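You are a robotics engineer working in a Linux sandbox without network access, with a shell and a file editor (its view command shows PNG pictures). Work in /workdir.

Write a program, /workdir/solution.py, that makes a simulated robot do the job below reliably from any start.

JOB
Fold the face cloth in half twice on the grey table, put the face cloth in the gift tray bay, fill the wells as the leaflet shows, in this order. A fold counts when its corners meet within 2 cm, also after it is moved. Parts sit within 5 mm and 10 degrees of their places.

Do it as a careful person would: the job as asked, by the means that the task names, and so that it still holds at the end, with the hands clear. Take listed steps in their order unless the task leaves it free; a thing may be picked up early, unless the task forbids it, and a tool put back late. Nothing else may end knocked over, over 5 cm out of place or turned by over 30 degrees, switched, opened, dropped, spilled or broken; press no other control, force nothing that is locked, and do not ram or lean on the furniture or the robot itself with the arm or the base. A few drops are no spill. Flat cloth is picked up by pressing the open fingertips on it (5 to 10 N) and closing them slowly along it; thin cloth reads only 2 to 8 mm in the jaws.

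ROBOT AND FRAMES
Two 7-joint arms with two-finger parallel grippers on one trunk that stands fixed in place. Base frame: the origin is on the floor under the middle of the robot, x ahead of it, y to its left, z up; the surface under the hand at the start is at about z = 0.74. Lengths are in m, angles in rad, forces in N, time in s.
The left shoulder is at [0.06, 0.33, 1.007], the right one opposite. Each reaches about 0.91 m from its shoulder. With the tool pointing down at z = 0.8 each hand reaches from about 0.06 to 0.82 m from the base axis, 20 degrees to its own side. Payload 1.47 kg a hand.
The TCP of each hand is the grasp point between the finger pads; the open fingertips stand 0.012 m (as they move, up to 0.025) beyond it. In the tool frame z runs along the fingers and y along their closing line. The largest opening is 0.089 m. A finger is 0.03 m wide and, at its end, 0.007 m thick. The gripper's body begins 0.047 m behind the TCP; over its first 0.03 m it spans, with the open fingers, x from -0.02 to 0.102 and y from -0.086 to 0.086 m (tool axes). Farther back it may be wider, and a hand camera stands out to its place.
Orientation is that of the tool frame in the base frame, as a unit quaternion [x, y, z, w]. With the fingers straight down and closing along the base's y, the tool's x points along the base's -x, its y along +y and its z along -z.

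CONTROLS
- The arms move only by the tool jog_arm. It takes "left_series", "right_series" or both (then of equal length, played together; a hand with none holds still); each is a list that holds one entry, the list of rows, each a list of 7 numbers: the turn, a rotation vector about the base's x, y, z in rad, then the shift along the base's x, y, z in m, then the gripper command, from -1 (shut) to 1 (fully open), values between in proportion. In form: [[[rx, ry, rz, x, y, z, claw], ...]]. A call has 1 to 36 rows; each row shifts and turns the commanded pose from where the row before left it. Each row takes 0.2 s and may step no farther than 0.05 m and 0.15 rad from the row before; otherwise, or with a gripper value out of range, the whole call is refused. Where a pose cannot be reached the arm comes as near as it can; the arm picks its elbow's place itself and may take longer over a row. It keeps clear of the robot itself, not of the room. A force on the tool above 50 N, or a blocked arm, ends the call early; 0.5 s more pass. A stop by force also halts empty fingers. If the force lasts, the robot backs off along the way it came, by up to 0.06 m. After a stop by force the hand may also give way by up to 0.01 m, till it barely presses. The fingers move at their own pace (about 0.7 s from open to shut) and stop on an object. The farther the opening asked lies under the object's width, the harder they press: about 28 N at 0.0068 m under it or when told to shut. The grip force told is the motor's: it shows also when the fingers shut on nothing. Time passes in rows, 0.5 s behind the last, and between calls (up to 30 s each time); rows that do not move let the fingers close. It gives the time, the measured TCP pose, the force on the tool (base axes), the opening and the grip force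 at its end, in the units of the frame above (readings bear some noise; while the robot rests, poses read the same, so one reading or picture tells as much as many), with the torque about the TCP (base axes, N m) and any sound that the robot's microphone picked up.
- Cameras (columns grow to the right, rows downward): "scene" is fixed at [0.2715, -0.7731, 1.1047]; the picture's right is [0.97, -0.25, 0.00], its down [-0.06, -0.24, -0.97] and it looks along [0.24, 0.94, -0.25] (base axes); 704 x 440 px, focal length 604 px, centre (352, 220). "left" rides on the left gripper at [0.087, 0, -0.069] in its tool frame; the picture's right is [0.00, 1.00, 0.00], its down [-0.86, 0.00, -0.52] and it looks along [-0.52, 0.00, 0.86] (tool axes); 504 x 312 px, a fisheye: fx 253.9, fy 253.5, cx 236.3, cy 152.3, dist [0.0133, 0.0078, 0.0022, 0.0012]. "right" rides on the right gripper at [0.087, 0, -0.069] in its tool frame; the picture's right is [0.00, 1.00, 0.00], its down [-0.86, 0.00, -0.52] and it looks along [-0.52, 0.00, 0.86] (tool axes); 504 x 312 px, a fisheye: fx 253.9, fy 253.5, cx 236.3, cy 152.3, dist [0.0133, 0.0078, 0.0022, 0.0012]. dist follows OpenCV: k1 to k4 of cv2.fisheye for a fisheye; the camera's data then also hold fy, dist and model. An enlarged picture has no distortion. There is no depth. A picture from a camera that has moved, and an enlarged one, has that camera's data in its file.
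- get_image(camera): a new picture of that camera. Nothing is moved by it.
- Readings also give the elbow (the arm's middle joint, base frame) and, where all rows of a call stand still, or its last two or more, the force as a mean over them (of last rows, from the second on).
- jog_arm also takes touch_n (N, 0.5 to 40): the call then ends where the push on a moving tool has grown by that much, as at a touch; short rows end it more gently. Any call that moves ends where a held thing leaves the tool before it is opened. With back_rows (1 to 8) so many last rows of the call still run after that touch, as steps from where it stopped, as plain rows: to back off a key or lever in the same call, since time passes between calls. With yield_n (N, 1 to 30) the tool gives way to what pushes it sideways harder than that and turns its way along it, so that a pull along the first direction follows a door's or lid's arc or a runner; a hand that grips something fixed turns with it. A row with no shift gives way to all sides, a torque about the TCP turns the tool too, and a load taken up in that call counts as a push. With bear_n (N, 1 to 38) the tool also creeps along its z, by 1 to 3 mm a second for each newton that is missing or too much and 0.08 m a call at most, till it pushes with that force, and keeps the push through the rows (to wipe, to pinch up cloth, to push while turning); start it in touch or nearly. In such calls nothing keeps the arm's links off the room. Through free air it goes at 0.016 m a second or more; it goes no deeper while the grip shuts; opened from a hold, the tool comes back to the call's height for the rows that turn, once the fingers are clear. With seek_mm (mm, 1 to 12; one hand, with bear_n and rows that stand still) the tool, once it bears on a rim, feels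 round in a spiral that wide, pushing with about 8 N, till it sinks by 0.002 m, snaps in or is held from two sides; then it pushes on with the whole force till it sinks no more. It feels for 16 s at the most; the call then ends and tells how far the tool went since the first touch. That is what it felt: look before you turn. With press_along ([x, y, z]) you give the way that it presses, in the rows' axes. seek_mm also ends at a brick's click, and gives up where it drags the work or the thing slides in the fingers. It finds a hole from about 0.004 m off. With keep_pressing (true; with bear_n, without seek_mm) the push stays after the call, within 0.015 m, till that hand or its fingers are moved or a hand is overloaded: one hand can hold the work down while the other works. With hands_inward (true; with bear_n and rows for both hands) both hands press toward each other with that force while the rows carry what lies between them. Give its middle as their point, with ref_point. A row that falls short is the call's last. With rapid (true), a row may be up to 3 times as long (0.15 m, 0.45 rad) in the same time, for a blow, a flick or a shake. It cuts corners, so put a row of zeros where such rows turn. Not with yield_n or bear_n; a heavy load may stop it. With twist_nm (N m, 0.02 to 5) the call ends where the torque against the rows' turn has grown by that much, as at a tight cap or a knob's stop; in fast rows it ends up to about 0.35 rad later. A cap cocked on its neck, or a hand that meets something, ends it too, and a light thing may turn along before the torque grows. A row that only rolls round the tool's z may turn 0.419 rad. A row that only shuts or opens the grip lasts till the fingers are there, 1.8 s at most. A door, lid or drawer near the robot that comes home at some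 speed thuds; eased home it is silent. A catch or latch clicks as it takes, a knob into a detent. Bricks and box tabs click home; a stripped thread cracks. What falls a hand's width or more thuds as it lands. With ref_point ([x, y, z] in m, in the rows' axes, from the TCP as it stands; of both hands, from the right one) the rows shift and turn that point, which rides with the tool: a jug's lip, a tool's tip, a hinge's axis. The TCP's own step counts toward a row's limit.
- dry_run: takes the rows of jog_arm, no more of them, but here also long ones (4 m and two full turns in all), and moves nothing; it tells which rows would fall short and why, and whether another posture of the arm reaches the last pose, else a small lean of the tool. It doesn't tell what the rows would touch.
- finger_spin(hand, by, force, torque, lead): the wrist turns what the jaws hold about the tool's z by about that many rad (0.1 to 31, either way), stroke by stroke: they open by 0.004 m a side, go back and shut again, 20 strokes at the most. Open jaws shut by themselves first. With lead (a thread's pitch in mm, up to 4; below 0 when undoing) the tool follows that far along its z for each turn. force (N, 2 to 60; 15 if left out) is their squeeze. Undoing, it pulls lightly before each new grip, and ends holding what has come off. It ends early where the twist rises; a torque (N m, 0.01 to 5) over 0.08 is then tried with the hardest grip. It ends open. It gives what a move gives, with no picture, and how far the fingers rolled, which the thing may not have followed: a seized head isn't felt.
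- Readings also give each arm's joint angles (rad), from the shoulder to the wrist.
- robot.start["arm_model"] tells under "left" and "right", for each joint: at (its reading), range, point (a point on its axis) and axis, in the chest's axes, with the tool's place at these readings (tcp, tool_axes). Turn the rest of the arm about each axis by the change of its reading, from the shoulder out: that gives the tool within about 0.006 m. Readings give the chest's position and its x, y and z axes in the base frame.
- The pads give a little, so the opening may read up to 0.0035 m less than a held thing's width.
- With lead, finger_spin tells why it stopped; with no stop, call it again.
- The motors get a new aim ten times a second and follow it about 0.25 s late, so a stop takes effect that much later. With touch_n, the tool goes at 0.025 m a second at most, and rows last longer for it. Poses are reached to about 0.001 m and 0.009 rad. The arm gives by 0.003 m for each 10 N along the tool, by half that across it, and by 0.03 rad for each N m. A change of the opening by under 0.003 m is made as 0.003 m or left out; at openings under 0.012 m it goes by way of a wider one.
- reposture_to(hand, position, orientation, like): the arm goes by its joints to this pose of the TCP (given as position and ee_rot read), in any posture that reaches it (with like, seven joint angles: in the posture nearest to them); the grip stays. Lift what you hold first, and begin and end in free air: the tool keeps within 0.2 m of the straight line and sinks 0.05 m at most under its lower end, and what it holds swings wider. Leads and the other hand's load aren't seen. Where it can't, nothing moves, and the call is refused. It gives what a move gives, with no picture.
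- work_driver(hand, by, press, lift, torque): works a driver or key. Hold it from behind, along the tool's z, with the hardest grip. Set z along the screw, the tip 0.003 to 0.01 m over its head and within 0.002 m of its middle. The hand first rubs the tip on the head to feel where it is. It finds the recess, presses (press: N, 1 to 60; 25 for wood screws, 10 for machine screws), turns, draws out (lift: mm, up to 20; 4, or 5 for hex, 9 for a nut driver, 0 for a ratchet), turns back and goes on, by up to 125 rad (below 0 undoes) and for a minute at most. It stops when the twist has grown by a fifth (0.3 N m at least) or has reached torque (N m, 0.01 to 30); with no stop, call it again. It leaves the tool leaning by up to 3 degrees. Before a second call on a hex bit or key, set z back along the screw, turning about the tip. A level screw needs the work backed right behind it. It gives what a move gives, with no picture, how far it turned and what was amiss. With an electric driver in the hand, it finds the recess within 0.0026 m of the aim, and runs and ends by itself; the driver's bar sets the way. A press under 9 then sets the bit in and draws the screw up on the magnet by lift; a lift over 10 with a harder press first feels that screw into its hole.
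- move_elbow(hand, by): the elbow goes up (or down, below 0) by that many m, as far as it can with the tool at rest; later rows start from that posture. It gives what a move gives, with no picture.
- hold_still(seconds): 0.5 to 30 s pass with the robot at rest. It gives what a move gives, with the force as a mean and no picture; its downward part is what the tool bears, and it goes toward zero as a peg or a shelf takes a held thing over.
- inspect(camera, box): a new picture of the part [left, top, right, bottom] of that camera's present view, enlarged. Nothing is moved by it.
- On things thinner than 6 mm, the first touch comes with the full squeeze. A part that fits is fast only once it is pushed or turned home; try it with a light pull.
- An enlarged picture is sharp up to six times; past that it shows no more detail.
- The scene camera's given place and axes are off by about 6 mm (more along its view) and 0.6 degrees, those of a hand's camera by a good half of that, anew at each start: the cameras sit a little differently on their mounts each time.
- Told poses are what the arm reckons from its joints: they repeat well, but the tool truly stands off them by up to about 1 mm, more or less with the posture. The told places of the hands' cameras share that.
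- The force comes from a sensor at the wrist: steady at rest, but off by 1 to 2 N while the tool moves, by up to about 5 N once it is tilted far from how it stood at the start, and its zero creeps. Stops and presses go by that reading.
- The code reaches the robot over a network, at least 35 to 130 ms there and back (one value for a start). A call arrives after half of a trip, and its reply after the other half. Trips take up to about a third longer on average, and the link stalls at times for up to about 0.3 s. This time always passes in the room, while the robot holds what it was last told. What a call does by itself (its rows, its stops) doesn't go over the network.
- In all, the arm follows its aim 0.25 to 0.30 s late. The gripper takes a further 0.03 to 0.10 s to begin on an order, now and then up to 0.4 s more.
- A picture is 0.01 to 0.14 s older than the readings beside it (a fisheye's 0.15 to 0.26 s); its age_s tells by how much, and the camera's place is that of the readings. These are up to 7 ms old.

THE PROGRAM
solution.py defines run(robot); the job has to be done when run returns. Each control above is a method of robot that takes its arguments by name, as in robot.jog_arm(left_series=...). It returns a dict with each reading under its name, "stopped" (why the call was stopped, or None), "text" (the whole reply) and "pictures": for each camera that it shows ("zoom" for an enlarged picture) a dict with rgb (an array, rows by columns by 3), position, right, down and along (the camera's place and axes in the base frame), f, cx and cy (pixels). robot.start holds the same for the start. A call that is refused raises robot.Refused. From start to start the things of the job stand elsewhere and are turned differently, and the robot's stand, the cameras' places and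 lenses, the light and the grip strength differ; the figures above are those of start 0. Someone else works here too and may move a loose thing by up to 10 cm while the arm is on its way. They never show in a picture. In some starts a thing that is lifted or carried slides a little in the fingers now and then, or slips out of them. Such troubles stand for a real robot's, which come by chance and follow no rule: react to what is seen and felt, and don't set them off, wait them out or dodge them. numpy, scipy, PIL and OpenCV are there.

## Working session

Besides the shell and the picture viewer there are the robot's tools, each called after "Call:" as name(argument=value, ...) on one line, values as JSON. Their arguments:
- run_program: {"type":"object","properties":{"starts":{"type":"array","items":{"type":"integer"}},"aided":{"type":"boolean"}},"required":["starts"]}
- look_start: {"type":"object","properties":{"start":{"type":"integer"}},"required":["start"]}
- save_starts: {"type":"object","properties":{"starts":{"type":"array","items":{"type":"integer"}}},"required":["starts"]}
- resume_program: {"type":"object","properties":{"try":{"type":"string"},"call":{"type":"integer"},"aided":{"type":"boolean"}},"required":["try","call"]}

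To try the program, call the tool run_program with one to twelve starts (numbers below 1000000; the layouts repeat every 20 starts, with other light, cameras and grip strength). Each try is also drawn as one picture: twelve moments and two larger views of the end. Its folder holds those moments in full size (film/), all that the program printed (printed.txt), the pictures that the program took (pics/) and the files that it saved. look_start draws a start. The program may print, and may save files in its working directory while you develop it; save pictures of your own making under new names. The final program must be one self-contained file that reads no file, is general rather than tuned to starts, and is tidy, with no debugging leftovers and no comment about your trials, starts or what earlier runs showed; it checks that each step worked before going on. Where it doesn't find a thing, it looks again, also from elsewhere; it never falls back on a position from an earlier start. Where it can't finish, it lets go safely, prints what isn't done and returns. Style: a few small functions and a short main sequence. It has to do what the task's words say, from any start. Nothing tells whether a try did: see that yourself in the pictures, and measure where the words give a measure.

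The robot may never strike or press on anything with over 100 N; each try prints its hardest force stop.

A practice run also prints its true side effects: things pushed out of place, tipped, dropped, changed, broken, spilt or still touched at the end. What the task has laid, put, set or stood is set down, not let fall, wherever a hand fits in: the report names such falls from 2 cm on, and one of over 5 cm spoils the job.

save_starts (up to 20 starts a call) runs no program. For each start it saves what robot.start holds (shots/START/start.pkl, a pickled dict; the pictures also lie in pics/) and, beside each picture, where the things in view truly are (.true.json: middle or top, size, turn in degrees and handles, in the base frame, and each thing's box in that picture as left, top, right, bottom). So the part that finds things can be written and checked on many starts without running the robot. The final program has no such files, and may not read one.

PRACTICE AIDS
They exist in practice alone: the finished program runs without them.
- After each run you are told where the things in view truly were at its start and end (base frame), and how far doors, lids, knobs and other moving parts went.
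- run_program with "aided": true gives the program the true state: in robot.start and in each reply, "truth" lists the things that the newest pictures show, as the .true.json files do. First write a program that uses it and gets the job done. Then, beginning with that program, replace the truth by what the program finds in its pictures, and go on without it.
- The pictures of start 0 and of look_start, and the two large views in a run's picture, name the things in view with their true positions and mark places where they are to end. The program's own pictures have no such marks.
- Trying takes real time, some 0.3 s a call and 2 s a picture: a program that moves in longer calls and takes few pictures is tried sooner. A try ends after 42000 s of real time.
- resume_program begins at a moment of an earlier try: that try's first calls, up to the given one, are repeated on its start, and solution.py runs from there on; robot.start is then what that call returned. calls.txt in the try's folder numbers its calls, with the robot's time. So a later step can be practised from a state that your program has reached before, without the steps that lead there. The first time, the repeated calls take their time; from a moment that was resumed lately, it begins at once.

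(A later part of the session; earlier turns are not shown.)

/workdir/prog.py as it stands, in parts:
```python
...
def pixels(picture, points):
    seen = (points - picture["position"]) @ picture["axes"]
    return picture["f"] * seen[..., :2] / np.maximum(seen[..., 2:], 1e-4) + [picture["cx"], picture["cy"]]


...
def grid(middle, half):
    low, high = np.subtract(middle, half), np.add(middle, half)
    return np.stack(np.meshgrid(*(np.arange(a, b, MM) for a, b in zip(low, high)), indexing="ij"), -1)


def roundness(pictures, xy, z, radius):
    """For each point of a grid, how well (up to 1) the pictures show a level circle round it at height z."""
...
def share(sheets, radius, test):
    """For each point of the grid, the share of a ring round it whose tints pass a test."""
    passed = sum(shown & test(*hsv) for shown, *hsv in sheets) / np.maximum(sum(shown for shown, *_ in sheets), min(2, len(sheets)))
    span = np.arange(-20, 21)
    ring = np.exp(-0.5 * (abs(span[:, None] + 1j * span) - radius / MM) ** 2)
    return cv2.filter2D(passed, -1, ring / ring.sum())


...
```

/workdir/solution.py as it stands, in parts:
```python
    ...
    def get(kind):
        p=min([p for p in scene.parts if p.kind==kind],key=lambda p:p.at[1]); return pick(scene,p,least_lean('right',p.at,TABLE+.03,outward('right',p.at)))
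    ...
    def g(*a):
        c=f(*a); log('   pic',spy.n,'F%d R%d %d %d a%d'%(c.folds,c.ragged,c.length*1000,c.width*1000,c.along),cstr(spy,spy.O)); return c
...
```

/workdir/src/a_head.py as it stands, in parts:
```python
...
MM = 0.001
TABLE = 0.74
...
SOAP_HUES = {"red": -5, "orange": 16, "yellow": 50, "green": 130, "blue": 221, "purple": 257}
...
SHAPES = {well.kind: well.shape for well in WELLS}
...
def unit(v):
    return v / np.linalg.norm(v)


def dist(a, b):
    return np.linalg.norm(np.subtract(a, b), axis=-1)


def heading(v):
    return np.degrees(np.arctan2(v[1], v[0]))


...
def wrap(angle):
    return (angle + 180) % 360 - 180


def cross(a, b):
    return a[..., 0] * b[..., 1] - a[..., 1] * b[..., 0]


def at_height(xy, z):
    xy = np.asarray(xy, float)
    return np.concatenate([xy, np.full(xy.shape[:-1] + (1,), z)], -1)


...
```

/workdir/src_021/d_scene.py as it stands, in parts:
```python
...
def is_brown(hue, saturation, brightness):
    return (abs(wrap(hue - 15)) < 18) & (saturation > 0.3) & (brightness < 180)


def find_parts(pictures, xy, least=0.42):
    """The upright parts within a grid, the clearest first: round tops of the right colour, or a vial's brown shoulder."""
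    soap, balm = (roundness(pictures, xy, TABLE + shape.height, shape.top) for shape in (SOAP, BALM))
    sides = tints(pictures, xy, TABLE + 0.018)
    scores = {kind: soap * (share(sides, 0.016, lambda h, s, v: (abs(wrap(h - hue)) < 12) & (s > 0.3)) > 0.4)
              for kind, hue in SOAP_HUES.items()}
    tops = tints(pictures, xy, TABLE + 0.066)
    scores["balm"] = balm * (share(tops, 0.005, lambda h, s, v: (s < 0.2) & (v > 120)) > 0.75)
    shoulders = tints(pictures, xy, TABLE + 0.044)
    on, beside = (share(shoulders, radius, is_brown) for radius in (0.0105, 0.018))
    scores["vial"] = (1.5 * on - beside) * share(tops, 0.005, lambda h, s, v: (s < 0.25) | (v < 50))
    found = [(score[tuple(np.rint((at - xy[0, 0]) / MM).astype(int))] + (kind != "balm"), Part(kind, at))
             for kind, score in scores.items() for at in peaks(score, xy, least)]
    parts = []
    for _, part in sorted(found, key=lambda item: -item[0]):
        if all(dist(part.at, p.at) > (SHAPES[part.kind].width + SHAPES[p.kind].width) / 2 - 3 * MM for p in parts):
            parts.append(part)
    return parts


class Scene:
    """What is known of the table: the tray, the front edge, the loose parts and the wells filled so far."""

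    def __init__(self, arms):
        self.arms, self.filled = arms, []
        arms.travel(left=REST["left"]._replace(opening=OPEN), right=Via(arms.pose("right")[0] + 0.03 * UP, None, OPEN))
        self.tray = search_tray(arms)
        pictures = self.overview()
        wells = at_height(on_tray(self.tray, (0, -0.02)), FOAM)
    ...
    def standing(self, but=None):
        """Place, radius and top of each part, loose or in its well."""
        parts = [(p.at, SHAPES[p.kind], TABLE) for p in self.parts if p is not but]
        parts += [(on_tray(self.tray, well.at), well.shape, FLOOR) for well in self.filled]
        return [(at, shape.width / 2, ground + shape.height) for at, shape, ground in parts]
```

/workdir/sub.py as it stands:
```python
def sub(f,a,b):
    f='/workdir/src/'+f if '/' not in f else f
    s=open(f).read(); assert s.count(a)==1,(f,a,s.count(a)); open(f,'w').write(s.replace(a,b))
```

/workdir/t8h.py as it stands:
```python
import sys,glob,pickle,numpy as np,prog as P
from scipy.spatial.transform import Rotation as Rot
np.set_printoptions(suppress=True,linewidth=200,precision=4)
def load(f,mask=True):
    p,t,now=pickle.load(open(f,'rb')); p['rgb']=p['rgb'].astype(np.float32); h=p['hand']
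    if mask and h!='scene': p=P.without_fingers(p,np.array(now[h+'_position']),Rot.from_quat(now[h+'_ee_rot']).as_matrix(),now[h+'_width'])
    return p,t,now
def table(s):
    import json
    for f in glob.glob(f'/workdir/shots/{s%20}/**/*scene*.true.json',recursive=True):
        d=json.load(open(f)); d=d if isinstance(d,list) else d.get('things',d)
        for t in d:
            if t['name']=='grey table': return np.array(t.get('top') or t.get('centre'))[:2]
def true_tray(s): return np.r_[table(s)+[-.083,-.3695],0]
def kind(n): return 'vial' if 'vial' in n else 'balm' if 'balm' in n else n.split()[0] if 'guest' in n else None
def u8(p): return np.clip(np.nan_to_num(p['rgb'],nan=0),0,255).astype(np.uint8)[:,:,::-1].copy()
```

View /workdir/v/a.png

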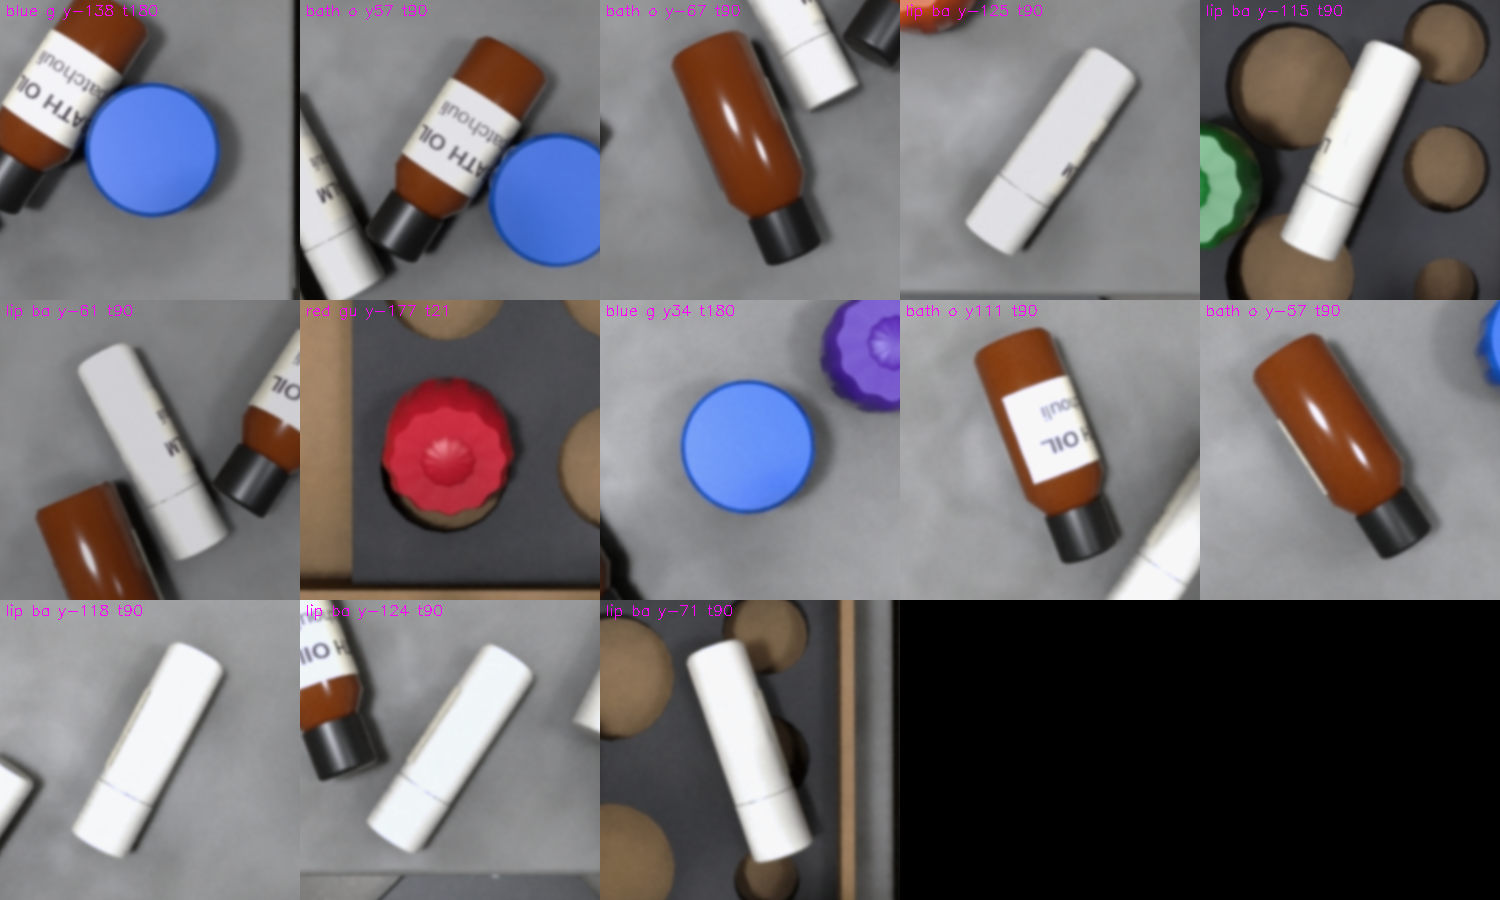

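```bash
cd /workdir; cat > src/e_stray_see.py <<'E'


# ---------------------------------------------------------------- seeing a part that fell

Stray = namedtuple("Stray", "kind middle axis")  # the axis runs from the foot to the top


def kind_map(picture, kind):
    """Per pixel: the colour's logarithm, and whether it is that of such a part's body and of its cap."""
    hue, saturation, brightness = cv2.split(cv2.cvtColor(np.nan_to_num(picture["rgb"]), cv2.COLOR_RGB2HSV))
    table = np.percentile(brightness[saturation < 0.2], 65)
    body = cap = (saturation < 0.2) & (brightness > min(1.2 * table, (table + 230) / 2))
    if kind == "vial":
        body, cap = 0.7 * body + (is_brown(hue, saturation, brightness) & (saturation > 0.6)), brightness < 0.55 * table
    elif kind != "balm":
        body = cap = is_soap(kind, hue, saturation)
    return dict(picture, rgb=np.dstack([np.log(picture["rgb"] + 10), body, cap]).astype(np.float32))


def read(picture, points):
    """What a picture holds at points in space; nan outside it."""
    uv, (rows, columns) = np.rint(pixels(picture, points)).astype(int), picture["rgb"].shape[:2]
    inside = (uv >= 0).all(-1) & (uv < [columns, rows]).all(-1)
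    return np.where(inside[..., None], picture["rgb"][uv[..., 1] % rows, uv[..., 0] % columns], np.nan)


def likeness(maps, shape, middles, axes):
    """For many poses of a part, how well (up to 1) its outline and colours agree with the pictures."""
    levels = np.r_[np.tile(np.linspace(0.05, 0.95, 8), 2), np.zeros(5), np.ones(5)][:, None]
    arc = np.radians([30, 60, 90, 120, 150])
    around = np.r_[np.zeros(8), np.full(8, np.pi), -arc, arc][:, None]
    radii, scores = np.where(levels < 0.76, shape.width / 2, shape.top), []
    for picture in maps:
        sight = middles - picture["position"]
        side = unit(np.cross(axes, sight))
        outer = np.cross(side, axes) * -np.sign((axes * sight).sum(-1, keepdims=True))
        spokes = np.cos(around) * side[:, None] + np.sin(around) * outer[:, None]
        core, inner, beyond = (read(picture, middles[:, None] + (levels - 0.5) * (shape.height + 2 * grown) * axes[:, None]
                                    + (radii + grown) * spokes) for grown in (-6 * MM, -2 * MM, 2 * MM))
        colour = np.where(levels[:, 0] < 0.76, core[..., 3] + inner[..., 3], core[..., 4] + inner[..., 4]) / 2
        edge = np.minimum(dist(inner[..., :3], beyond[..., :3]) / 0.45, 1)
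        scores.append(np.nan_to_num(colour * (0.3 + 0.7 * edge), nan=0.3).mean(1))
    return np.mean(scores, 0)


def half_height(shape, axes):
    """How far a part reaches below its middle."""
    return abs(axes[..., 2]) * shape.height / 2 + dist(axes[..., :2], 0) * shape.width / 2


def fit_stray(pictures, kind, near, known):
    """The pose of a part that lies anyhow within 0.1 of a place, off the `known` parts; and how well it fits."""
    shape, maps, chance = SHAPES[kind], [kind_map(picture, kind) for picture in pictures], np.random.default_rng(0)
    middles = np.vstack([at_height(grid(near, 0.1)[::3, ::3], TABLE + z).reshape(-1, 3) for z in np.arange(0.009, 0.07, 0.005)])
    shown = np.array([read(picture, middles)[:, 3] for picture in maps])
    middles = middles[((shown > 0).sum(0) >= 2) & ~(shown == 0).any(0)]
    if not len(middles):
        return None, 0
    middles, axes = chance.choice(middles, 3000), chance.normal(size=(3000, 3))
    for spread in np.geomspace(0.5, 0.02, 14):
        axes = unit(axes)
        middles[:, 2] = np.maximum(middles[:, 2], TABLE + half_height(shape, axes))
        scores = likeness(maps, shape, middles, axes)
        for at, radius, _ in known:
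            scores[dist(middles[:, :2], at) < radius + 0.003] = 0
        best = np.argsort(-scores)[:100]
        stray = Stray(kind, middles[best[0]], axes[best[0]])
        middles, axes = (np.tile(kept[best], (12, 1)) + np.r_[np.zeros((100, 3)), chance.normal(0, size * spread, (1100, 3))]
                         for kept, size in ((middles, 0.014), (axes, 0.8)))
        axes[-200:] *= -1
    return stray, scores.max()
E
python3 - <<'E'
from sub import sub
sub('a_head.py','''    return v / np.linalg.norm(v)''','''    return v / np.linalg.norm(v, axis=-1, keepdims=True)''')
sub('d_scene.py','''def find_parts(''','''def is_soap(kind, hue, saturation):
    return (abs(wrap(hue - SOAP_HUES[kind])) < 12) & (saturation > 0.3)


def find_parts(''')
sub('d_scene.py','''    scores = {kind: soap * (share(sides, 0.016, lambda h, s, v: (abs(wrap(h - hue)) < 12) & (s > 0.3)) > 0.4)
              for kind, hue in SOAP_HUES.items()}''','''    scores = {kind: soap * (share(sides, 0.016, lambda h, s, v: is_soap(kind, h, s)) > 0.4) for kind in SOAP_HUES}''')
E
cat build.sh; sh build.sh; cat > t21.py <<'E'
import sys,time
from t8h import *
def test(files,only=None):
    L=[load(f) for f in files]; pics=[l[0] for l in L]
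    T={}
    for l in L:
        for t in l[1]:
            if kind(t['name']): T[tuple(t['centre'])]=t
    T=list(T.values())
    for t in T:
        c=np.array(t['centre']); k=kind(t['name'])
        if sum(np.isfinite(P.read(p,c)[0]) for p in pics)<2: continue
        known=[(np.array(o['centre'][:2]),.02,0) for o in T if o is not t and kind(o['name'])==k]
        t0=time.time(); s,sc=P.fit_stray(pics,k,c[:2]+[.02,-.02],known)
        s2,sc2=P.fit_stray(pics,k,c[:2]+[.02,-.02],known+[(c[:2],.03,0)])
        if s is None: print(k,'NONE'); continue
        print('%-7s true tilt %3d yaw %4d z %.3f | err %s tilt %3d head %4d score %.2f | without %.2f  %.1fs'%(k,t['tilt'],t['yaw'],c[2],np.round((s.middle-c)*1000,1),np.degrees(np.arccos(s.axis[2])),P.heading(s.axis),sc,sc2,(time.time()-t0)/2))
if __name__=='__main__':
    for s,sets in((92,[(90,92,94),(96,98,100)]),(93,[(87,92,94),(96,98,100)]),(95,[(85,87,89),(91,93,95)])):
        for n in sets: print(s,n); test(['runs/022_start%d/pic_%03d.pkl'%(s,i) for i in n])
E
python3 t21.py
```

```text
cd /workdir; cat src/*.py > prog.py; python3 -c "import prog"
92 (90, 92, 94)
yellow  true tilt   0 yaw   48 z 0.752 | err [-2.4 -2.1  5.3] tilt   9 head  -72 score 0.91 | without 0.65  0.6s
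orange  true tilt   0 yaw   85 z 0.752 | err [ 0.1 -0.   2.4] tilt   5 head -148 score 0.99 | without 0.83  0.6s
red     true tilt   0 yaw   92 z 0.756 | err [-0.3  0.3  3. ] tilt  21 head  158 score 1.00 | without 0.52  0.6s
purple  true tilt   0 yaw  174 z 0.752 | err [-0.2 -1.2  3.4] tilt   2 head  -81 score 0.95 | without 0.25  0.6s
blue    true tilt 180 yaw -138 z 0.752 | err [-0.4  0.4  8. ] tilt  27 head   82 score 0.99 | without 0.42  0.6s
green   true tilt   0 yaw  117 z 0.766 | err [-0.4  0.7  1.4] tilt  84 head   59 score 1.00 | without 0.59  0.6s
vial    true tilt  90 yaw   57 z 0.753 | err [0.1 2.3 2.4] tilt  85 head  141 score 0.71 | without 0.63  0.6s
vial    true tilt  90 yaw  -67 z 0.753 | err [-0.6  0.6  5.6] tilt  99 head -157 score 0.74 | without 0.60  0.6s
balm    true tilt  90 yaw -125 z 0.749 | err [-0.1  0.8  6.8] tilt  85 head  -34 score 0.96 | without 0.73  0.6s
balm    true tilt  90 yaw -115 z 0.763 | err [ 5.4 -1.6  1.9] tilt 103 head  -22 score 0.90 | without 0.68  0.6s
balm    true tilt  90 yaw  -61 z 0.749 | err [-1.   0.4  4.8] tilt  88 head   27 score 0.88 | without 0.74  0.6s
92 (96, 98, 100)
orange  true tilt   0 yaw   85 z 0.752 | err [ 8.4 -7.5 15.9] tilt  35 head  -41 score 0.81 | without 0.79  0.6s
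red     true tilt   0 yaw   92 z 0.756 | err [-1.9  0.8  2.4] tilt 164 head  149 score 1.00 | without 0.41  0.6s
purple NONE
blue    true tilt 180 yaw -138 z 0.752 | err [0.2 1.4 9.1] tilt  34 head   19 score 1.00 | without 0.76  0.6s
green   true tilt   0 yaw  117 z 0.766 | err [ 0.8 -0.5 -9. ] tilt   8 head -179 score 1.00 | without 0.42  0.6s
vial    true tilt  90 yaw   57 z 0.753 | err [ 1.9  4.9 12.1] tilt 109 head  149 score 0.72 | without 0.69  0.6s
balm    true tilt  90 yaw -115 z 0.763 | err [ 1.4 -2.  -2.5] tilt  73 head  154 score 0.98 | without 0.78  0.6s
balm    true tilt  90 yaw  -61 z 0.749 | err [ 47.5 -34.7  67.8] tilt 145 head -173 score 1.00 | without 1.00  0.6s
93 (87, 92, 94)
yellow  true tilt   0 yaw   84 z 0.752 | err [-0.3 -0.1  3.3] tilt   9 head -105 score 1.00 | without 0.57  0.6s
orange  true tilt   0 yaw -110 z 0.752 | err [-0.3 -3.4  1.5] tilt 176 head  121 score 0.75 | without 0.46  0.6s
red     true tilt  21 yaw -177 z 0.762 | err [ 2.5  0.3 -0.6] tilt 154 head  -28 score 1.00 | without 0.46  0.5s
purple  true tilt   0 yaw   86 z 0.752 | err [-1.   1.6  4.5] tilt  13 head  135 score 0.96 | without 0.45  0.5s
blue    true tilt 180 yaw   34 z 0.752 | err [ 1.1 -1.2  3.9] tilt 171 head  -53 score 1.00 | without 0.42  0.6s
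green   true tilt   0 yaw   11 z 0.766 | err [0.5 0.8 0.7] tilt  35 head  159 score 0.98 | without 0.58  0.5s
vial    true tilt  90 yaw  111 z 0.753 | err [-0.4 -3.6  0.7] tilt  87 head -152 score 0.66 | without 0.44  0.5s
vial    true tilt  90 yaw  -57 z 0.753 | err [-0.3 -0.8 -0.4] tilt  89 head -146 score 0.73 | without 0.31  0.5s
balm    true tilt  90 yaw -118 z 0.749 | err [-0.   0.2  7.4] tilt  90 head  -27 score 1.00 | without 0.68  0.5s
balm    true tilt  90 yaw -124 z 0.749 | err [ 0.2 -0.9  7.5] tilt  83 head  -34 score 0.97 | without 0.72  0.5s
balm    true tilt  90 yaw  -71 z 0.763 | err [2.2 0.4 3.5] tilt  99 head   13 score 0.78 | without 0.54  0.5s
93 (96, 98, 100)
yellow NONE
red     true tilt  21 yaw -177 z 0.762 | err [-0.8 -0.3  1. ] tilt  40 head  158 score 1.00 | without 0.38  0.5s
purple  true tilt   0 yaw   86 z 0.752 | err [ 4.2  2.7 10.5] tilt  29 head   23 score 0.95 | without 0.70  0.5s
blue    true tilt 180 yaw   34 z 0.752 | err [ 8.   0.4 16.5] tilt  38 head   17 score 1.00 | without 0.80  0.5s
green   true tilt   0 yaw   11 z 0.766 | err [  1.3   0.4 -11.8] tilt   3 head -163 score 1.00 | without 0.23  0.5s
vial NONE
balm NONE
balm    true tilt  90 yaw  -71 z 0.763 | err [ 2.3 -2.  -5.2] tilt  79 head   22 score 1.00 | without 0.75  0.5s
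95 (85, 87, 89)
95 (91, 93, 95)
```

```bash
cd /workdir; python3 - <<'E'
from sub import sub
sub('e_stray_see.py','def likeness(maps, shape, middles, axes):','def likeness(maps, shape, middles, axes, slack):')
sub('e_stray_see.py','''for grown in (-6 * MM, -2 * MM, 2 * MM))
        colour = np.where(levels[:, 0] < 0.76, core[..., 3] + inner[..., 3], core[..., 4] + inner[..., 4]) / 2
        edge = np.minimum(dist(inner[..., :3], beyond[..., :3]) / 0.45, 1)
        scores.append(np.nan_to_num(colour * (0.3 + 0.7 * edge), nan=0.3).mean(1))''','''for grown in (-6 * MM, -slack, slack))
        colour = np.where(levels[:, 0] < 0.76, core[..., 3], core[..., 4]) * (1 - 0.7 * beyond[..., 3])
        edge = dist(inner[..., :3], beyond[..., :3])
        scores.append(np.nan_to_num(colour * (edge + 0.05) / (edge + 0.3), nan=0.2).mean(1))''')
sub('e_stray_see.py','likeness(maps, shape, middles, axes)\n','likeness(maps, shape, middles, axes, (1 + 5 * spread) * MM)\n')
E
sh build.sh; python3 t21.py
```

```text
92 (90, 92, 94)
yellow  true tilt   0 yaw   48 z 0.752 | err [-2.6 -2.   2.6] tilt   3 head  -38 score 0.57 | without 0.34  0.6s
orange  true tilt   0 yaw   85 z 0.752 | err [-0.1 -0.7  5.6] tilt   4 head  135 score 0.65 | without 0.55  0.6s
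red     true tilt   0 yaw   92 z 0.756 | err [-2.1  0.1  6.7] tilt  55 head -129 score 0.68 | without 0.29  0.6s
purple  true tilt   0 yaw  174 z 0.752 | err [-0.4 -1.4  3.4] tilt   9 head   97 score 0.68 | without 0.17  0.6s
blue    true tilt 180 yaw -138 z 0.752 | err [-0.6  3.1  6.6] tilt 158 head  105 score 0.64 | without 0.25  0.6s
green   true tilt   0 yaw  117 z 0.766 | err [-2.8 -0.4  1.1] tilt  80 head -161 score 0.67 | without 0.41  0.6s
vial    true tilt  90 yaw   57 z 0.753 | err [-0.3  1.3  2. ] tilt  88 head  141 score 0.58 | without 0.43  0.6s
vial    true tilt  90 yaw  -67 z 0.753 | err [-0.6  1.1  2.8] tilt  87 head -164 score 0.61 | without 0.43  0.6s
balm    true tilt  90 yaw -125 z 0.749 | err [-0.7  0.7  4.7] tilt  86 head  -35 score 0.72 | without 0.50  0.6s
balm    true tilt  90 yaw -115 z 0.763 | err [-0.3  0.9  4.5] tilt  94 head  -24 score 0.75 | without 0.50  0.6s
balm    true tilt  90 yaw  -61 z 0.749 | err [-1.1  0.4  7.6] tilt  79 head -153 score 0.72 | without 0.51  0.6s
92 (96, 98, 100)
orange  true tilt   0 yaw   85 z 0.752 | err [ 8.2 -7.  12.1] tilt  56 head  -39 score 0.56 | without 0.57  0.6s
red     true tilt   0 yaw   92 z 0.756 | err [ 1.9 -3.  15.9] tilt  11 head    6 score 0.76 | without 0.15  0.6s
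purple NONE
blue    true tilt 180 yaw -138 z 0.752 | err [ 2.1  0.9 10.5] tilt  36 head   10 score 0.75 | without 0.67  0.6s
green   true tilt   0 yaw  117 z 0.766 | err [-1.2  0.1  7.3] tilt   9 head -148 score 0.71 | without 0.29  0.6s
vial    true tilt  90 yaw   57 z 0.753 | err [ 35.  -11.9  25.5] tilt 157 head -132 score 0.60 | without 0.60  0.6s
balm    true tilt  90 yaw -115 z 0.763 | err [0.  0.4 9.2] tilt 109 head  -25 score 0.86 | without 0.63  0.6s
balm    true tilt  90 yaw  -61 z 0.749 | err [ 52.2 -36.6  70. ] tilt  25 head   27 score 0.74 | without 0.74  0.6s
93 (87, 92, 94)
yellow  true tilt   0 yaw   84 z 0.752 | err [0.6 0.4 3.7] tilt   8 head   40 score 0.60 | without 0.33  0.5s
orange  true tilt   0 yaw -110 z 0.752 | err [-0.7 -4.1  3.7] tilt 169 head -107 score 0.53 | without 0.32  0.5s
red     true tilt  21 yaw -177 z 0.762 | err [ 1.3 -0.7  1.1] tilt 130 head  -95 score 0.66 | without 0.31  0.6s
purple  true tilt   0 yaw   86 z 0.752 | err [-1.1  2.   6.2] tilt  19 head  111 score 0.66 | without 0.30  0.5s
blue    true tilt 180 yaw   34 z 0.752 | err [-0.6  1.5  9.9] tilt 153 head  123 score 0.62 | without 0.27  0.6s
green   true tilt   0 yaw   11 z 0.766 | err [-1.3  1.7  1.9] tilt 157 head  114 score 0.64 | without 0.38  0.6s
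vial    true tilt  90 yaw  111 z 0.753 | err [-0.  -3.4  3.8] tilt  92 head -152 score 0.57 | without 0.32  0.6s
vial    true tilt  90 yaw  -57 z 0.753 | err [-0.1 -0.1 -0.2] tilt  89 head -148 score 0.62 | without 0.23  0.6s
balm    true tilt  90 yaw -118 z 0.749 | err [0.2 0.4 5.4] tilt  94 head  -27 score 0.69 | without 0.45  0.6s
balm    true tilt  90 yaw -124 z 0.749 | err [ 0.3 -0.4  5.6] tilt  82 head  -35 score 0.68 | without 0.47  0.6s
balm    true tilt  90 yaw  -71 z 0.763 | err [2.6 0.1 1.3] tilt  95 head   14 score 0.67 | without 0.41  0.6s
93 (96, 98, 100)
yellow NONE
red     true tilt  21 yaw -177 z 0.762 | err [ 3.7 -1.6 22.3] tilt  11 head -174 score 0.74 | without 0.20  0.6s
purple  true tilt   0 yaw   86 z 0.752 | err [13.7  6.9 27.8] tilt  29 head   23 score 0.67 | without 0.56  0.5s
blue    true tilt 180 yaw   34 z 0.752 | err [16.4 -0.8 23.6] tilt 157 head -117 score 0.71 | without 0.70  0.5s
green   true tilt   0 yaw   11 z 0.766 | err [-0.4 -0.2 -0.7] tilt   9 head   83 score 0.71 | without 0.02  0.6s
vial NONE
balm NONE
balm    true tilt  90 yaw  -71 z 0.763 | err [-0.7  3.5 15.6] tilt 115 head   11 score 0.87 | without 0.63  0.6s
95 (85, 87, 89)
95 (91, 93, 95)
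```

```bash
cd /workdir; ls shots/14 shots/14/pics runs/013_start14 | head -60; python3 - <<'E'
import json,glob,pickle,numpy as np,cv2
import prog as P
T={}
for f in glob.glob('runs/013_start14/view_*.pkl'):
    p,t,now=pickle.load(open(f,'rb'))
    for x in t: T[x['name'],str(x.get('centre'))]=x
for x in T.values(): print({k:v for k,v in x.items() if k in('name','centre','top','own_corners','top_z','tilt','foot_top_z','size')})
ims=[cv2.resize(pickle.load(open(f'runs/013_start14/view_{n}.pkl','rb'))[0]['rgb'].astype(np.uint8),(500,500)) for n in('l_cloth','l0','r0')]
cv2.imwrite('v/a.png',np.hstack(ims)[:,:,::-1])
E
```

```text
runs/013_start14:
calls.txt
film
film.png
pics
printed.txt
solution.py
texts.txt
timing.txt
view_l0.pkl
view_l1.pkl
view_l2.pkl
view_l_cloth.pkl
view_l_survey.pkl
view_r0.pkl
view_r1.pkl
view_r2.pkl
view_r_leaflet.pkl
view_r_survey.pkl
view_r_wells.pkl

shots/14:
pics
start.pkl

shots/14/pics:
000_left.json
000_left.png
000_left.true.json
000_right.json
000_right.png
000_right.true.json
000_scene.json
000_scene.png
000_scene.true.json
{'name': 'face cloth', 'centre': [0.553, 0.189, 0.772], 'top_z': 0.821, 'own_corners': [[0.578, 0.255, 0.743], [0.504, 0.194, 0.743], [0.539, 0.093, 0.743], [0.658, 0.201, 0.747]]}
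{'name': 'grey table', 'top': [0.709, 0.161, 0.74], 'size': [0.97, 0.74]}
{'name': 'gift tray bay', 'top': [0.626, -0.059, 0.744], 'size': [0.186, 0.192]}
{'name': 'yellow guest soap', 'centre': [0.476, -0.069, 0.752], 'size': [0.038, 0.038, 0.025], 'tilt': 0, 'foot_top_z': [0.74, 0.765]}
{'name': 'orange guest soap', 'centre': [0.39, -0.091, 0.752], 'size': [0.038, 0.038, 0.025], 'tilt': 0, 'foot_top_z': [0.74, 0.765]}
{'name': 'red guest soap', 'centre': [0.445, 0.015, 0.752], 'size': [0.038, 0.038, 0.025], 'tilt': 0, 'foot_top_z': [0.74, 0.765]}
{'name': 'purple guest soap', 'centre': [0.483, -0.287, 0.752], 'size': [0.038, 0.038, 0.025], 'tilt': 0, 'foot_top_z': [0.74, 0.765]}
{'name': 'blue guest soap', 'centre': [0.391, -0.21, 0.752], 'size': [0.038, 0.038, 0.025], 'tilt': 0, 'foot_top_z': [0.74, 0.765]}
{'name': 'green guest soap', 'centre': [0.451, -0.157, 0.752], 'size': [0.038, 0.038, 0.025], 'tilt': 0, 'foot_top_z': [0.74, 0.765]}
{'name': 'bath oil vial', 'centre': [0.366, -0.035, 0.774], 'size': [0.025, 0.025, 0.068], 'tilt': 0, 'foot_top_z': [0.74, 0.808]}
{'name': 'bath oil vial', 'centre': [0.407, -0.265, 0.774], 'size': [0.025, 0.025, 0.068], 'tilt': 0, 'foot_top_z': [0.74, 0.808]}
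{'name': 'lip balm stick', 'centre': [0.393, 0.009, 0.772], 'size': [0.018, 0.018, 0.064], 'tilt': 0, 'foot_top_z': [0.74, 0.804]}
{'name': 'lip balm stick', 'centre': [0.466, -0.233, 0.772], 'size': [0.018, 0.018, 0.064], 'tilt': 0, 'foot_top_z': [0.74, 0.804]}
{'name': 'gift tray', 'centre': [0.626, -0.137, 0.752], 'size': [0.35, 0.2, 0.024], 'tilt': 0, 'foot_top_z': [0.74, 0.764]}
{'name': 'gift leaflet', 'centre': [0.902, 0.02, 0.873], 'size': [0.42, 0.193, 0.265], 'tilt': 0, 'foot_top_z': [0.74, 1.005]}
{'name': 'yellow soap strip', 'centre': [0.599, -0.386, 0.747], 'size': [0.095, 0.013, 0.015], 'tilt': 0, 'foot_top_z': [0.74, 0.755]}
{'name': 'purple soap strip', 'centre': [0.599, -0.43, 0.747], 'size': [0.095, 0.013, 0.015], 'tilt': 0, 'foot_top_z': [0.74, 0.755]}
```

View /workdir/v/a.png

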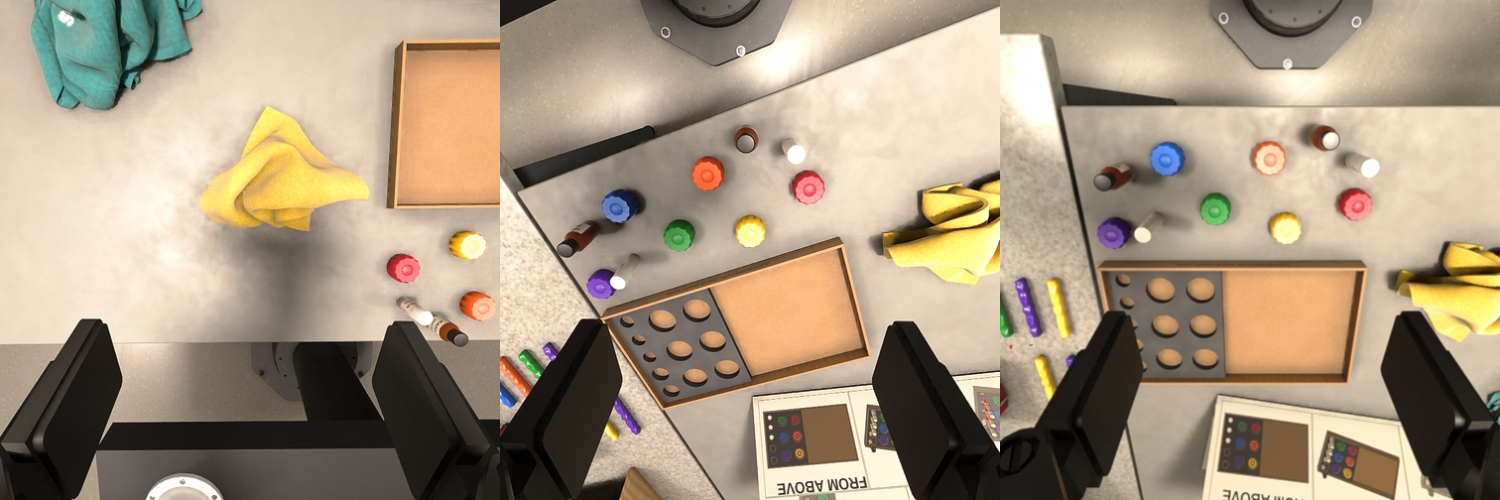

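```bash
cd /workdir; python3 - <<'E'
from sub import sub
sub('d_scene.py','def find_parts(pictures, xy, least=0.42):','def find_parts(pictures, xy, least=0.42, ground=TABLE):')
s=open('src/d_scene.py').read()
a=s.index('def find_parts'); b=s.index('class Scene')
s=s[:a]+s[a:b].replace('TABLE + ','ground + ')+s[b:]
open('src/d_scene.py','w').write(s)
E
sh build.sh; cat > t22.py <<'E'
from t8h import *
for d in sorted(glob.glob('runs/014_start*')):
    s=int(d.split('start')[1]); fs=sorted(glob.glob(d+'/pic_*.pkl'))
    for f in fs[-6:]:
        try: p,t,now=load(f)
        except Exception as e: print(f,e); break
        tr=[x for x in t if x['name']=='gift tray']
        if abs(p['point'][2]-P.FOAM)>.001: continue
        ins=[x for x in t if kind(x['name']) and abs(x['foot_top_z'][0]-.744)<.002]
        xy=P.grid(true_tray(s)[:2]+[0,-.02],.11)
        got=P.find_parts([p],xy,0.3,P.FLOOR)
        out=[]
        for x in ins:
            c=np.array(x['centre'][:2]); k=kind(x['name']); sh=P.SHAPES[k]
            m=[np.linalg.norm(g.at-c) for g in got if g.kind==k]
            r=P.roundness([p],P.grid(c,.03),P.FLOOR+sh.height,sh.top)[27:34,27:34].max()
            out.append('%s %s r%.2f'%(k[:3],'%.0f'%(min(m)*1000) if m else '-',r))
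        print(f[5:],len(got),len(ins),' | '.join(out))
E
python3 t22.py
```

```text
014_start0/pic_339.pkl 6 8 yel - r0.00 | ora - r0.11 | pur - r0.00 | blu - r0.20 | via 110 r0.00 | via 72 r0.00 | bal 33 r0.00 | bal 5 r0.56
014_start0/pic_344.pkl 17 8 yel 3 r0.89 | ora 2 r0.88 | pur 2 r0.80 | blu 1 r0.87 | via 6 r0.58 | via 3 r0.30 | bal 2 r0.95 | bal 1 r0.95
014_start1/pic_096.pkl 9 0 
014_start1/pic_101.pkl 17 0 
014_start1/pic_103.pkl 14 0 
014_start1/pic_105.pkl 18 0 
014_start1/pic_107.pkl 13 0 
014_start1/pic_109.pkl 4 0 
014_start12/pic_255.pkl 16 8 yel 2 r0.90 | ora 2 r0.90 | pur 3 r0.80 | blu 1 r0.89 | via 4 r0.69 | via 3 r0.47 | bal 3 r0.93 | bal 3 r0.93
014_start6/pic_347.pkl 18 7 ora 2 r0.86 | pur 2 r0.77 | blu 2 r0.84 | via 6 r0.31 | via 3 r0.73 | bal 1 r0.94 | bal 1 r0.93
014_start7/pic_360.pkl 7 7 yel - r0.00 | ora 6 r0.26 | pur - r0.00 | blu 2 r0.40 | via 140 r0.00 | bal 3 r0.81 | bal 32 r0.07
014_start7/pic_365.pkl 17 7 yel 0 r0.91 | ora 1 r0.90 | pur 1 r0.83 | blu 1 r0.89 | via 5 r0.60 | bal 2 r0.95 | bal 3 r0.94
014_start9/pic_362.pkl 6 7 yel - r0.00 | ora - r0.10 | blu - r0.24 | via 110 r0.00 | via 72 r0.00 | bal 3 r0.79 | bal 32 r0.00
014_start9/pic_367.pkl 17 7 yel 2 r0.90 | ora 1 r0.89 | blu 0 r0.88 | via 7 r0.63 | via 2 r0.37 | bal 2 r0.95 | bal 2 r0.94
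```

```bash
cd /workdir; grep -n -B3 -A2 "left the tool" runs/014_start*/texts.txt | sed 's/left_position[^|]*| left_ft[^|]*|//; s/left_[a-z_ ]*: [^|]*| //g' | cut -c1-420; grep -h "held" runs/014_start*/log.txt | awk '{print $(NF)}' | sort | uniq -c;  grep -H "held" runs/014_start[69]/log.txt | cut -c1-120
```

```text
runs/014_start6/texts.txt-242-242 jog_arm real 5.2 {'right_series': 5} time: 329.8 |  right_position: [0.5826, -0.1376, 0.7984] | right_ft_force: [0.3, -0.2, 0.0] | right_width: 0.0525 | right_gripper_force: 0.0
runs/014_start6/texts.txt-243-243 jog_arm real 3.9 {'right_series': 1, 'touch_n': 4} time: 331.0 |  right_position: [0.5828, -0.138, 0.7825] | right_ft_force: [0.4, -0.2, 0.2] | right_width: 0.0525 | right_gripper_force: 0.1
runs/014_start6/texts.txt-244-244 jog_arm real 6.4 {'right_series': 2} time: 332.5 |  right_position: [0.5819, -0.1368, 0.7828] | right_ft_force: [1.1, 0.1, 2.7] | right_width: 0.0374 | right_gripper_force: 28.2
runs/014_start6/texts.txt:245:245 jog_arm real 6.8 {'right_series': 9} time: 334.1 |  right_position: [0.6482, -0.1146, 0.8368] | right_ft_force: [0.6, -0.4, 0.5] | right_width: 0.0 | right_gripper_force: 21.4 | stopped in row 5 (right hand): the held thing left the tool; the commanded pose is now the measured one
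runs/014_start6/texts.txt-246-246 jog_arm real 4.7 {'right_series': 3} time: 335.6 |  right_position: [0.6479, -0.1149, 0.86] | right_ft_force: [0.4, -0.3, -0.1] | right_width: 0.0448 | right_gripper_force: 0.1
runs/014_start6/texts.txt-247-247 jog_arm real 5.1 {'right_series': 5, 'rapid': True} time: 337.4 |  right_position: [0.5073, -0.0987, 1.0665] | right_ft_force: [0.6, -0.2, 0.4] | right_width: 0.0886 | right_gripper_force: 0.0
--
runs/014_start6/texts.txt-317-317 jog_arm real 2.7 {'right_series': 5} time: 432.9 |  right_position: [0.5558, 0.1966, 0.8366] | right_ft_force: [0.1, 0.0, 0.0] | right_width: 0.0318 | right_gripper_force: 0.2
runs/014_start6/texts.txt-318-318 jog_arm real 3.1 {'right_series': 1, 'touch_n': 4} time: 434.7 |  right_position: [0.5551, 0.1957, 0.8043] | right_ft_force: [0.1, -0.5, -0.1] | right_width: 0.0318 | right_gripper_force: 0.1
runs/014_start6/texts.txt-319-319 jog_arm real 2.1 {'right_series': 2} time: 435.7 |  right_position: [0.5562, 0.1965, 0.8045] | right_ft_force: [0.0, -0.7, -0.3] | right_width: 0.0178 | right_gripper_force: 27.7
runs/014_start6/texts.txt:320:320 jog_arm real 8.2 {'right_series': 14} time: 438.8 |  right_position: [0.5757, -0.128, 0.9066] | right_ft_force: [0.5, -0.4, -0.2] | right_width: 0.0 | right_gripper_force: 22.2 | stopped in row 12 (right hand): the held thing left the tool; the commanded pose is now the measured one
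runs/014_start6/texts.txt-321-321 jog_arm real 4.3 {'right_series': 4} time: 440.5 |  right_position: [0.5761, -0.1282, 0.8602] | right_ft_force: [0.5, -0.3, 0.2] | right_width: 0.0248 | right_gripper_force: 0.0
runs/014_start6/texts.txt-322-322 jog_arm real 3.1 {'right_series': 5, 'rapid': True} time: 442.1 |  right_position: [0.5061, -0.0993, 1.0655] | right_ft_force: [1.0, -0.3, -0.1] | right_width: 0.0889 | right_gripper_force: 0.0
--
runs/014_start9/texts.txt-218-218 jog_arm real 5.6 {'right_series': 6} time: 307.9 |  right_position: [0.4833, -0.1522, 0.7948] | right_ft_force: [-0.2, -0.2, 0.1] | right_width: 0.0525 | right_gripper_force: 0.0
runs/014_start9/texts.txt-219-219 jog_arm real 3.7 {'right_series': 1, 'touch_n': 4} time: 309.1 |  right_position: [0.4824, -0.1514, 0.7786] | right_ft_force: [-0.3, -0.3, -0.2] | right_width: 0.0525 | right_gripper_force: 0.1
runs/014_start9/texts.txt-220-220 jog_arm real 6.2 {'right_series': 2} time: 310.6 |  right_position: [0.4836, -0.1523, 0.7786] | right_ft_force: [-0.6, 0.0, 0.1] | right_width: 0.0377 | right_gripper_force: 27.5
runs/014_start9/texts.txt:221:221 jog_arm real 8.5 {'right_series': 8} time: 312.4 |  right_position: [0.6027, -0.1365, 0.8715] | right_ft_force: [-0.5, 0.0, -0.5] | right_mean force: [0.37, 0.39, 0.12] | right_width: 0.0078 | right_gripper_force: 2.8 | stopped in row 8 (right hand): the held thing left the tool; the commanded pose is now the measured one
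runs/014_start9/texts.txt-222-222 jog_arm real 4.8 {'right_series': 3} time: 314.0 |  right_position: [0.6028, -0.1373, 0.8603] | right_ft_force: [-0.3, -0.1, 0.0] | right_width: 0.0451 | right_gripper_force: 0.1
runs/014_start9/texts.txt-223-223 jog_arm real 5.0 {'right_series': 5, 'rapid': True} time: 315.6 |  right_position: [0.5067, -0.0993, 1.0657] | right_ft_force: [-0.7, 1.9, 0.2] | right_width: 0.0888 | right_gripper_force: 0.2
```

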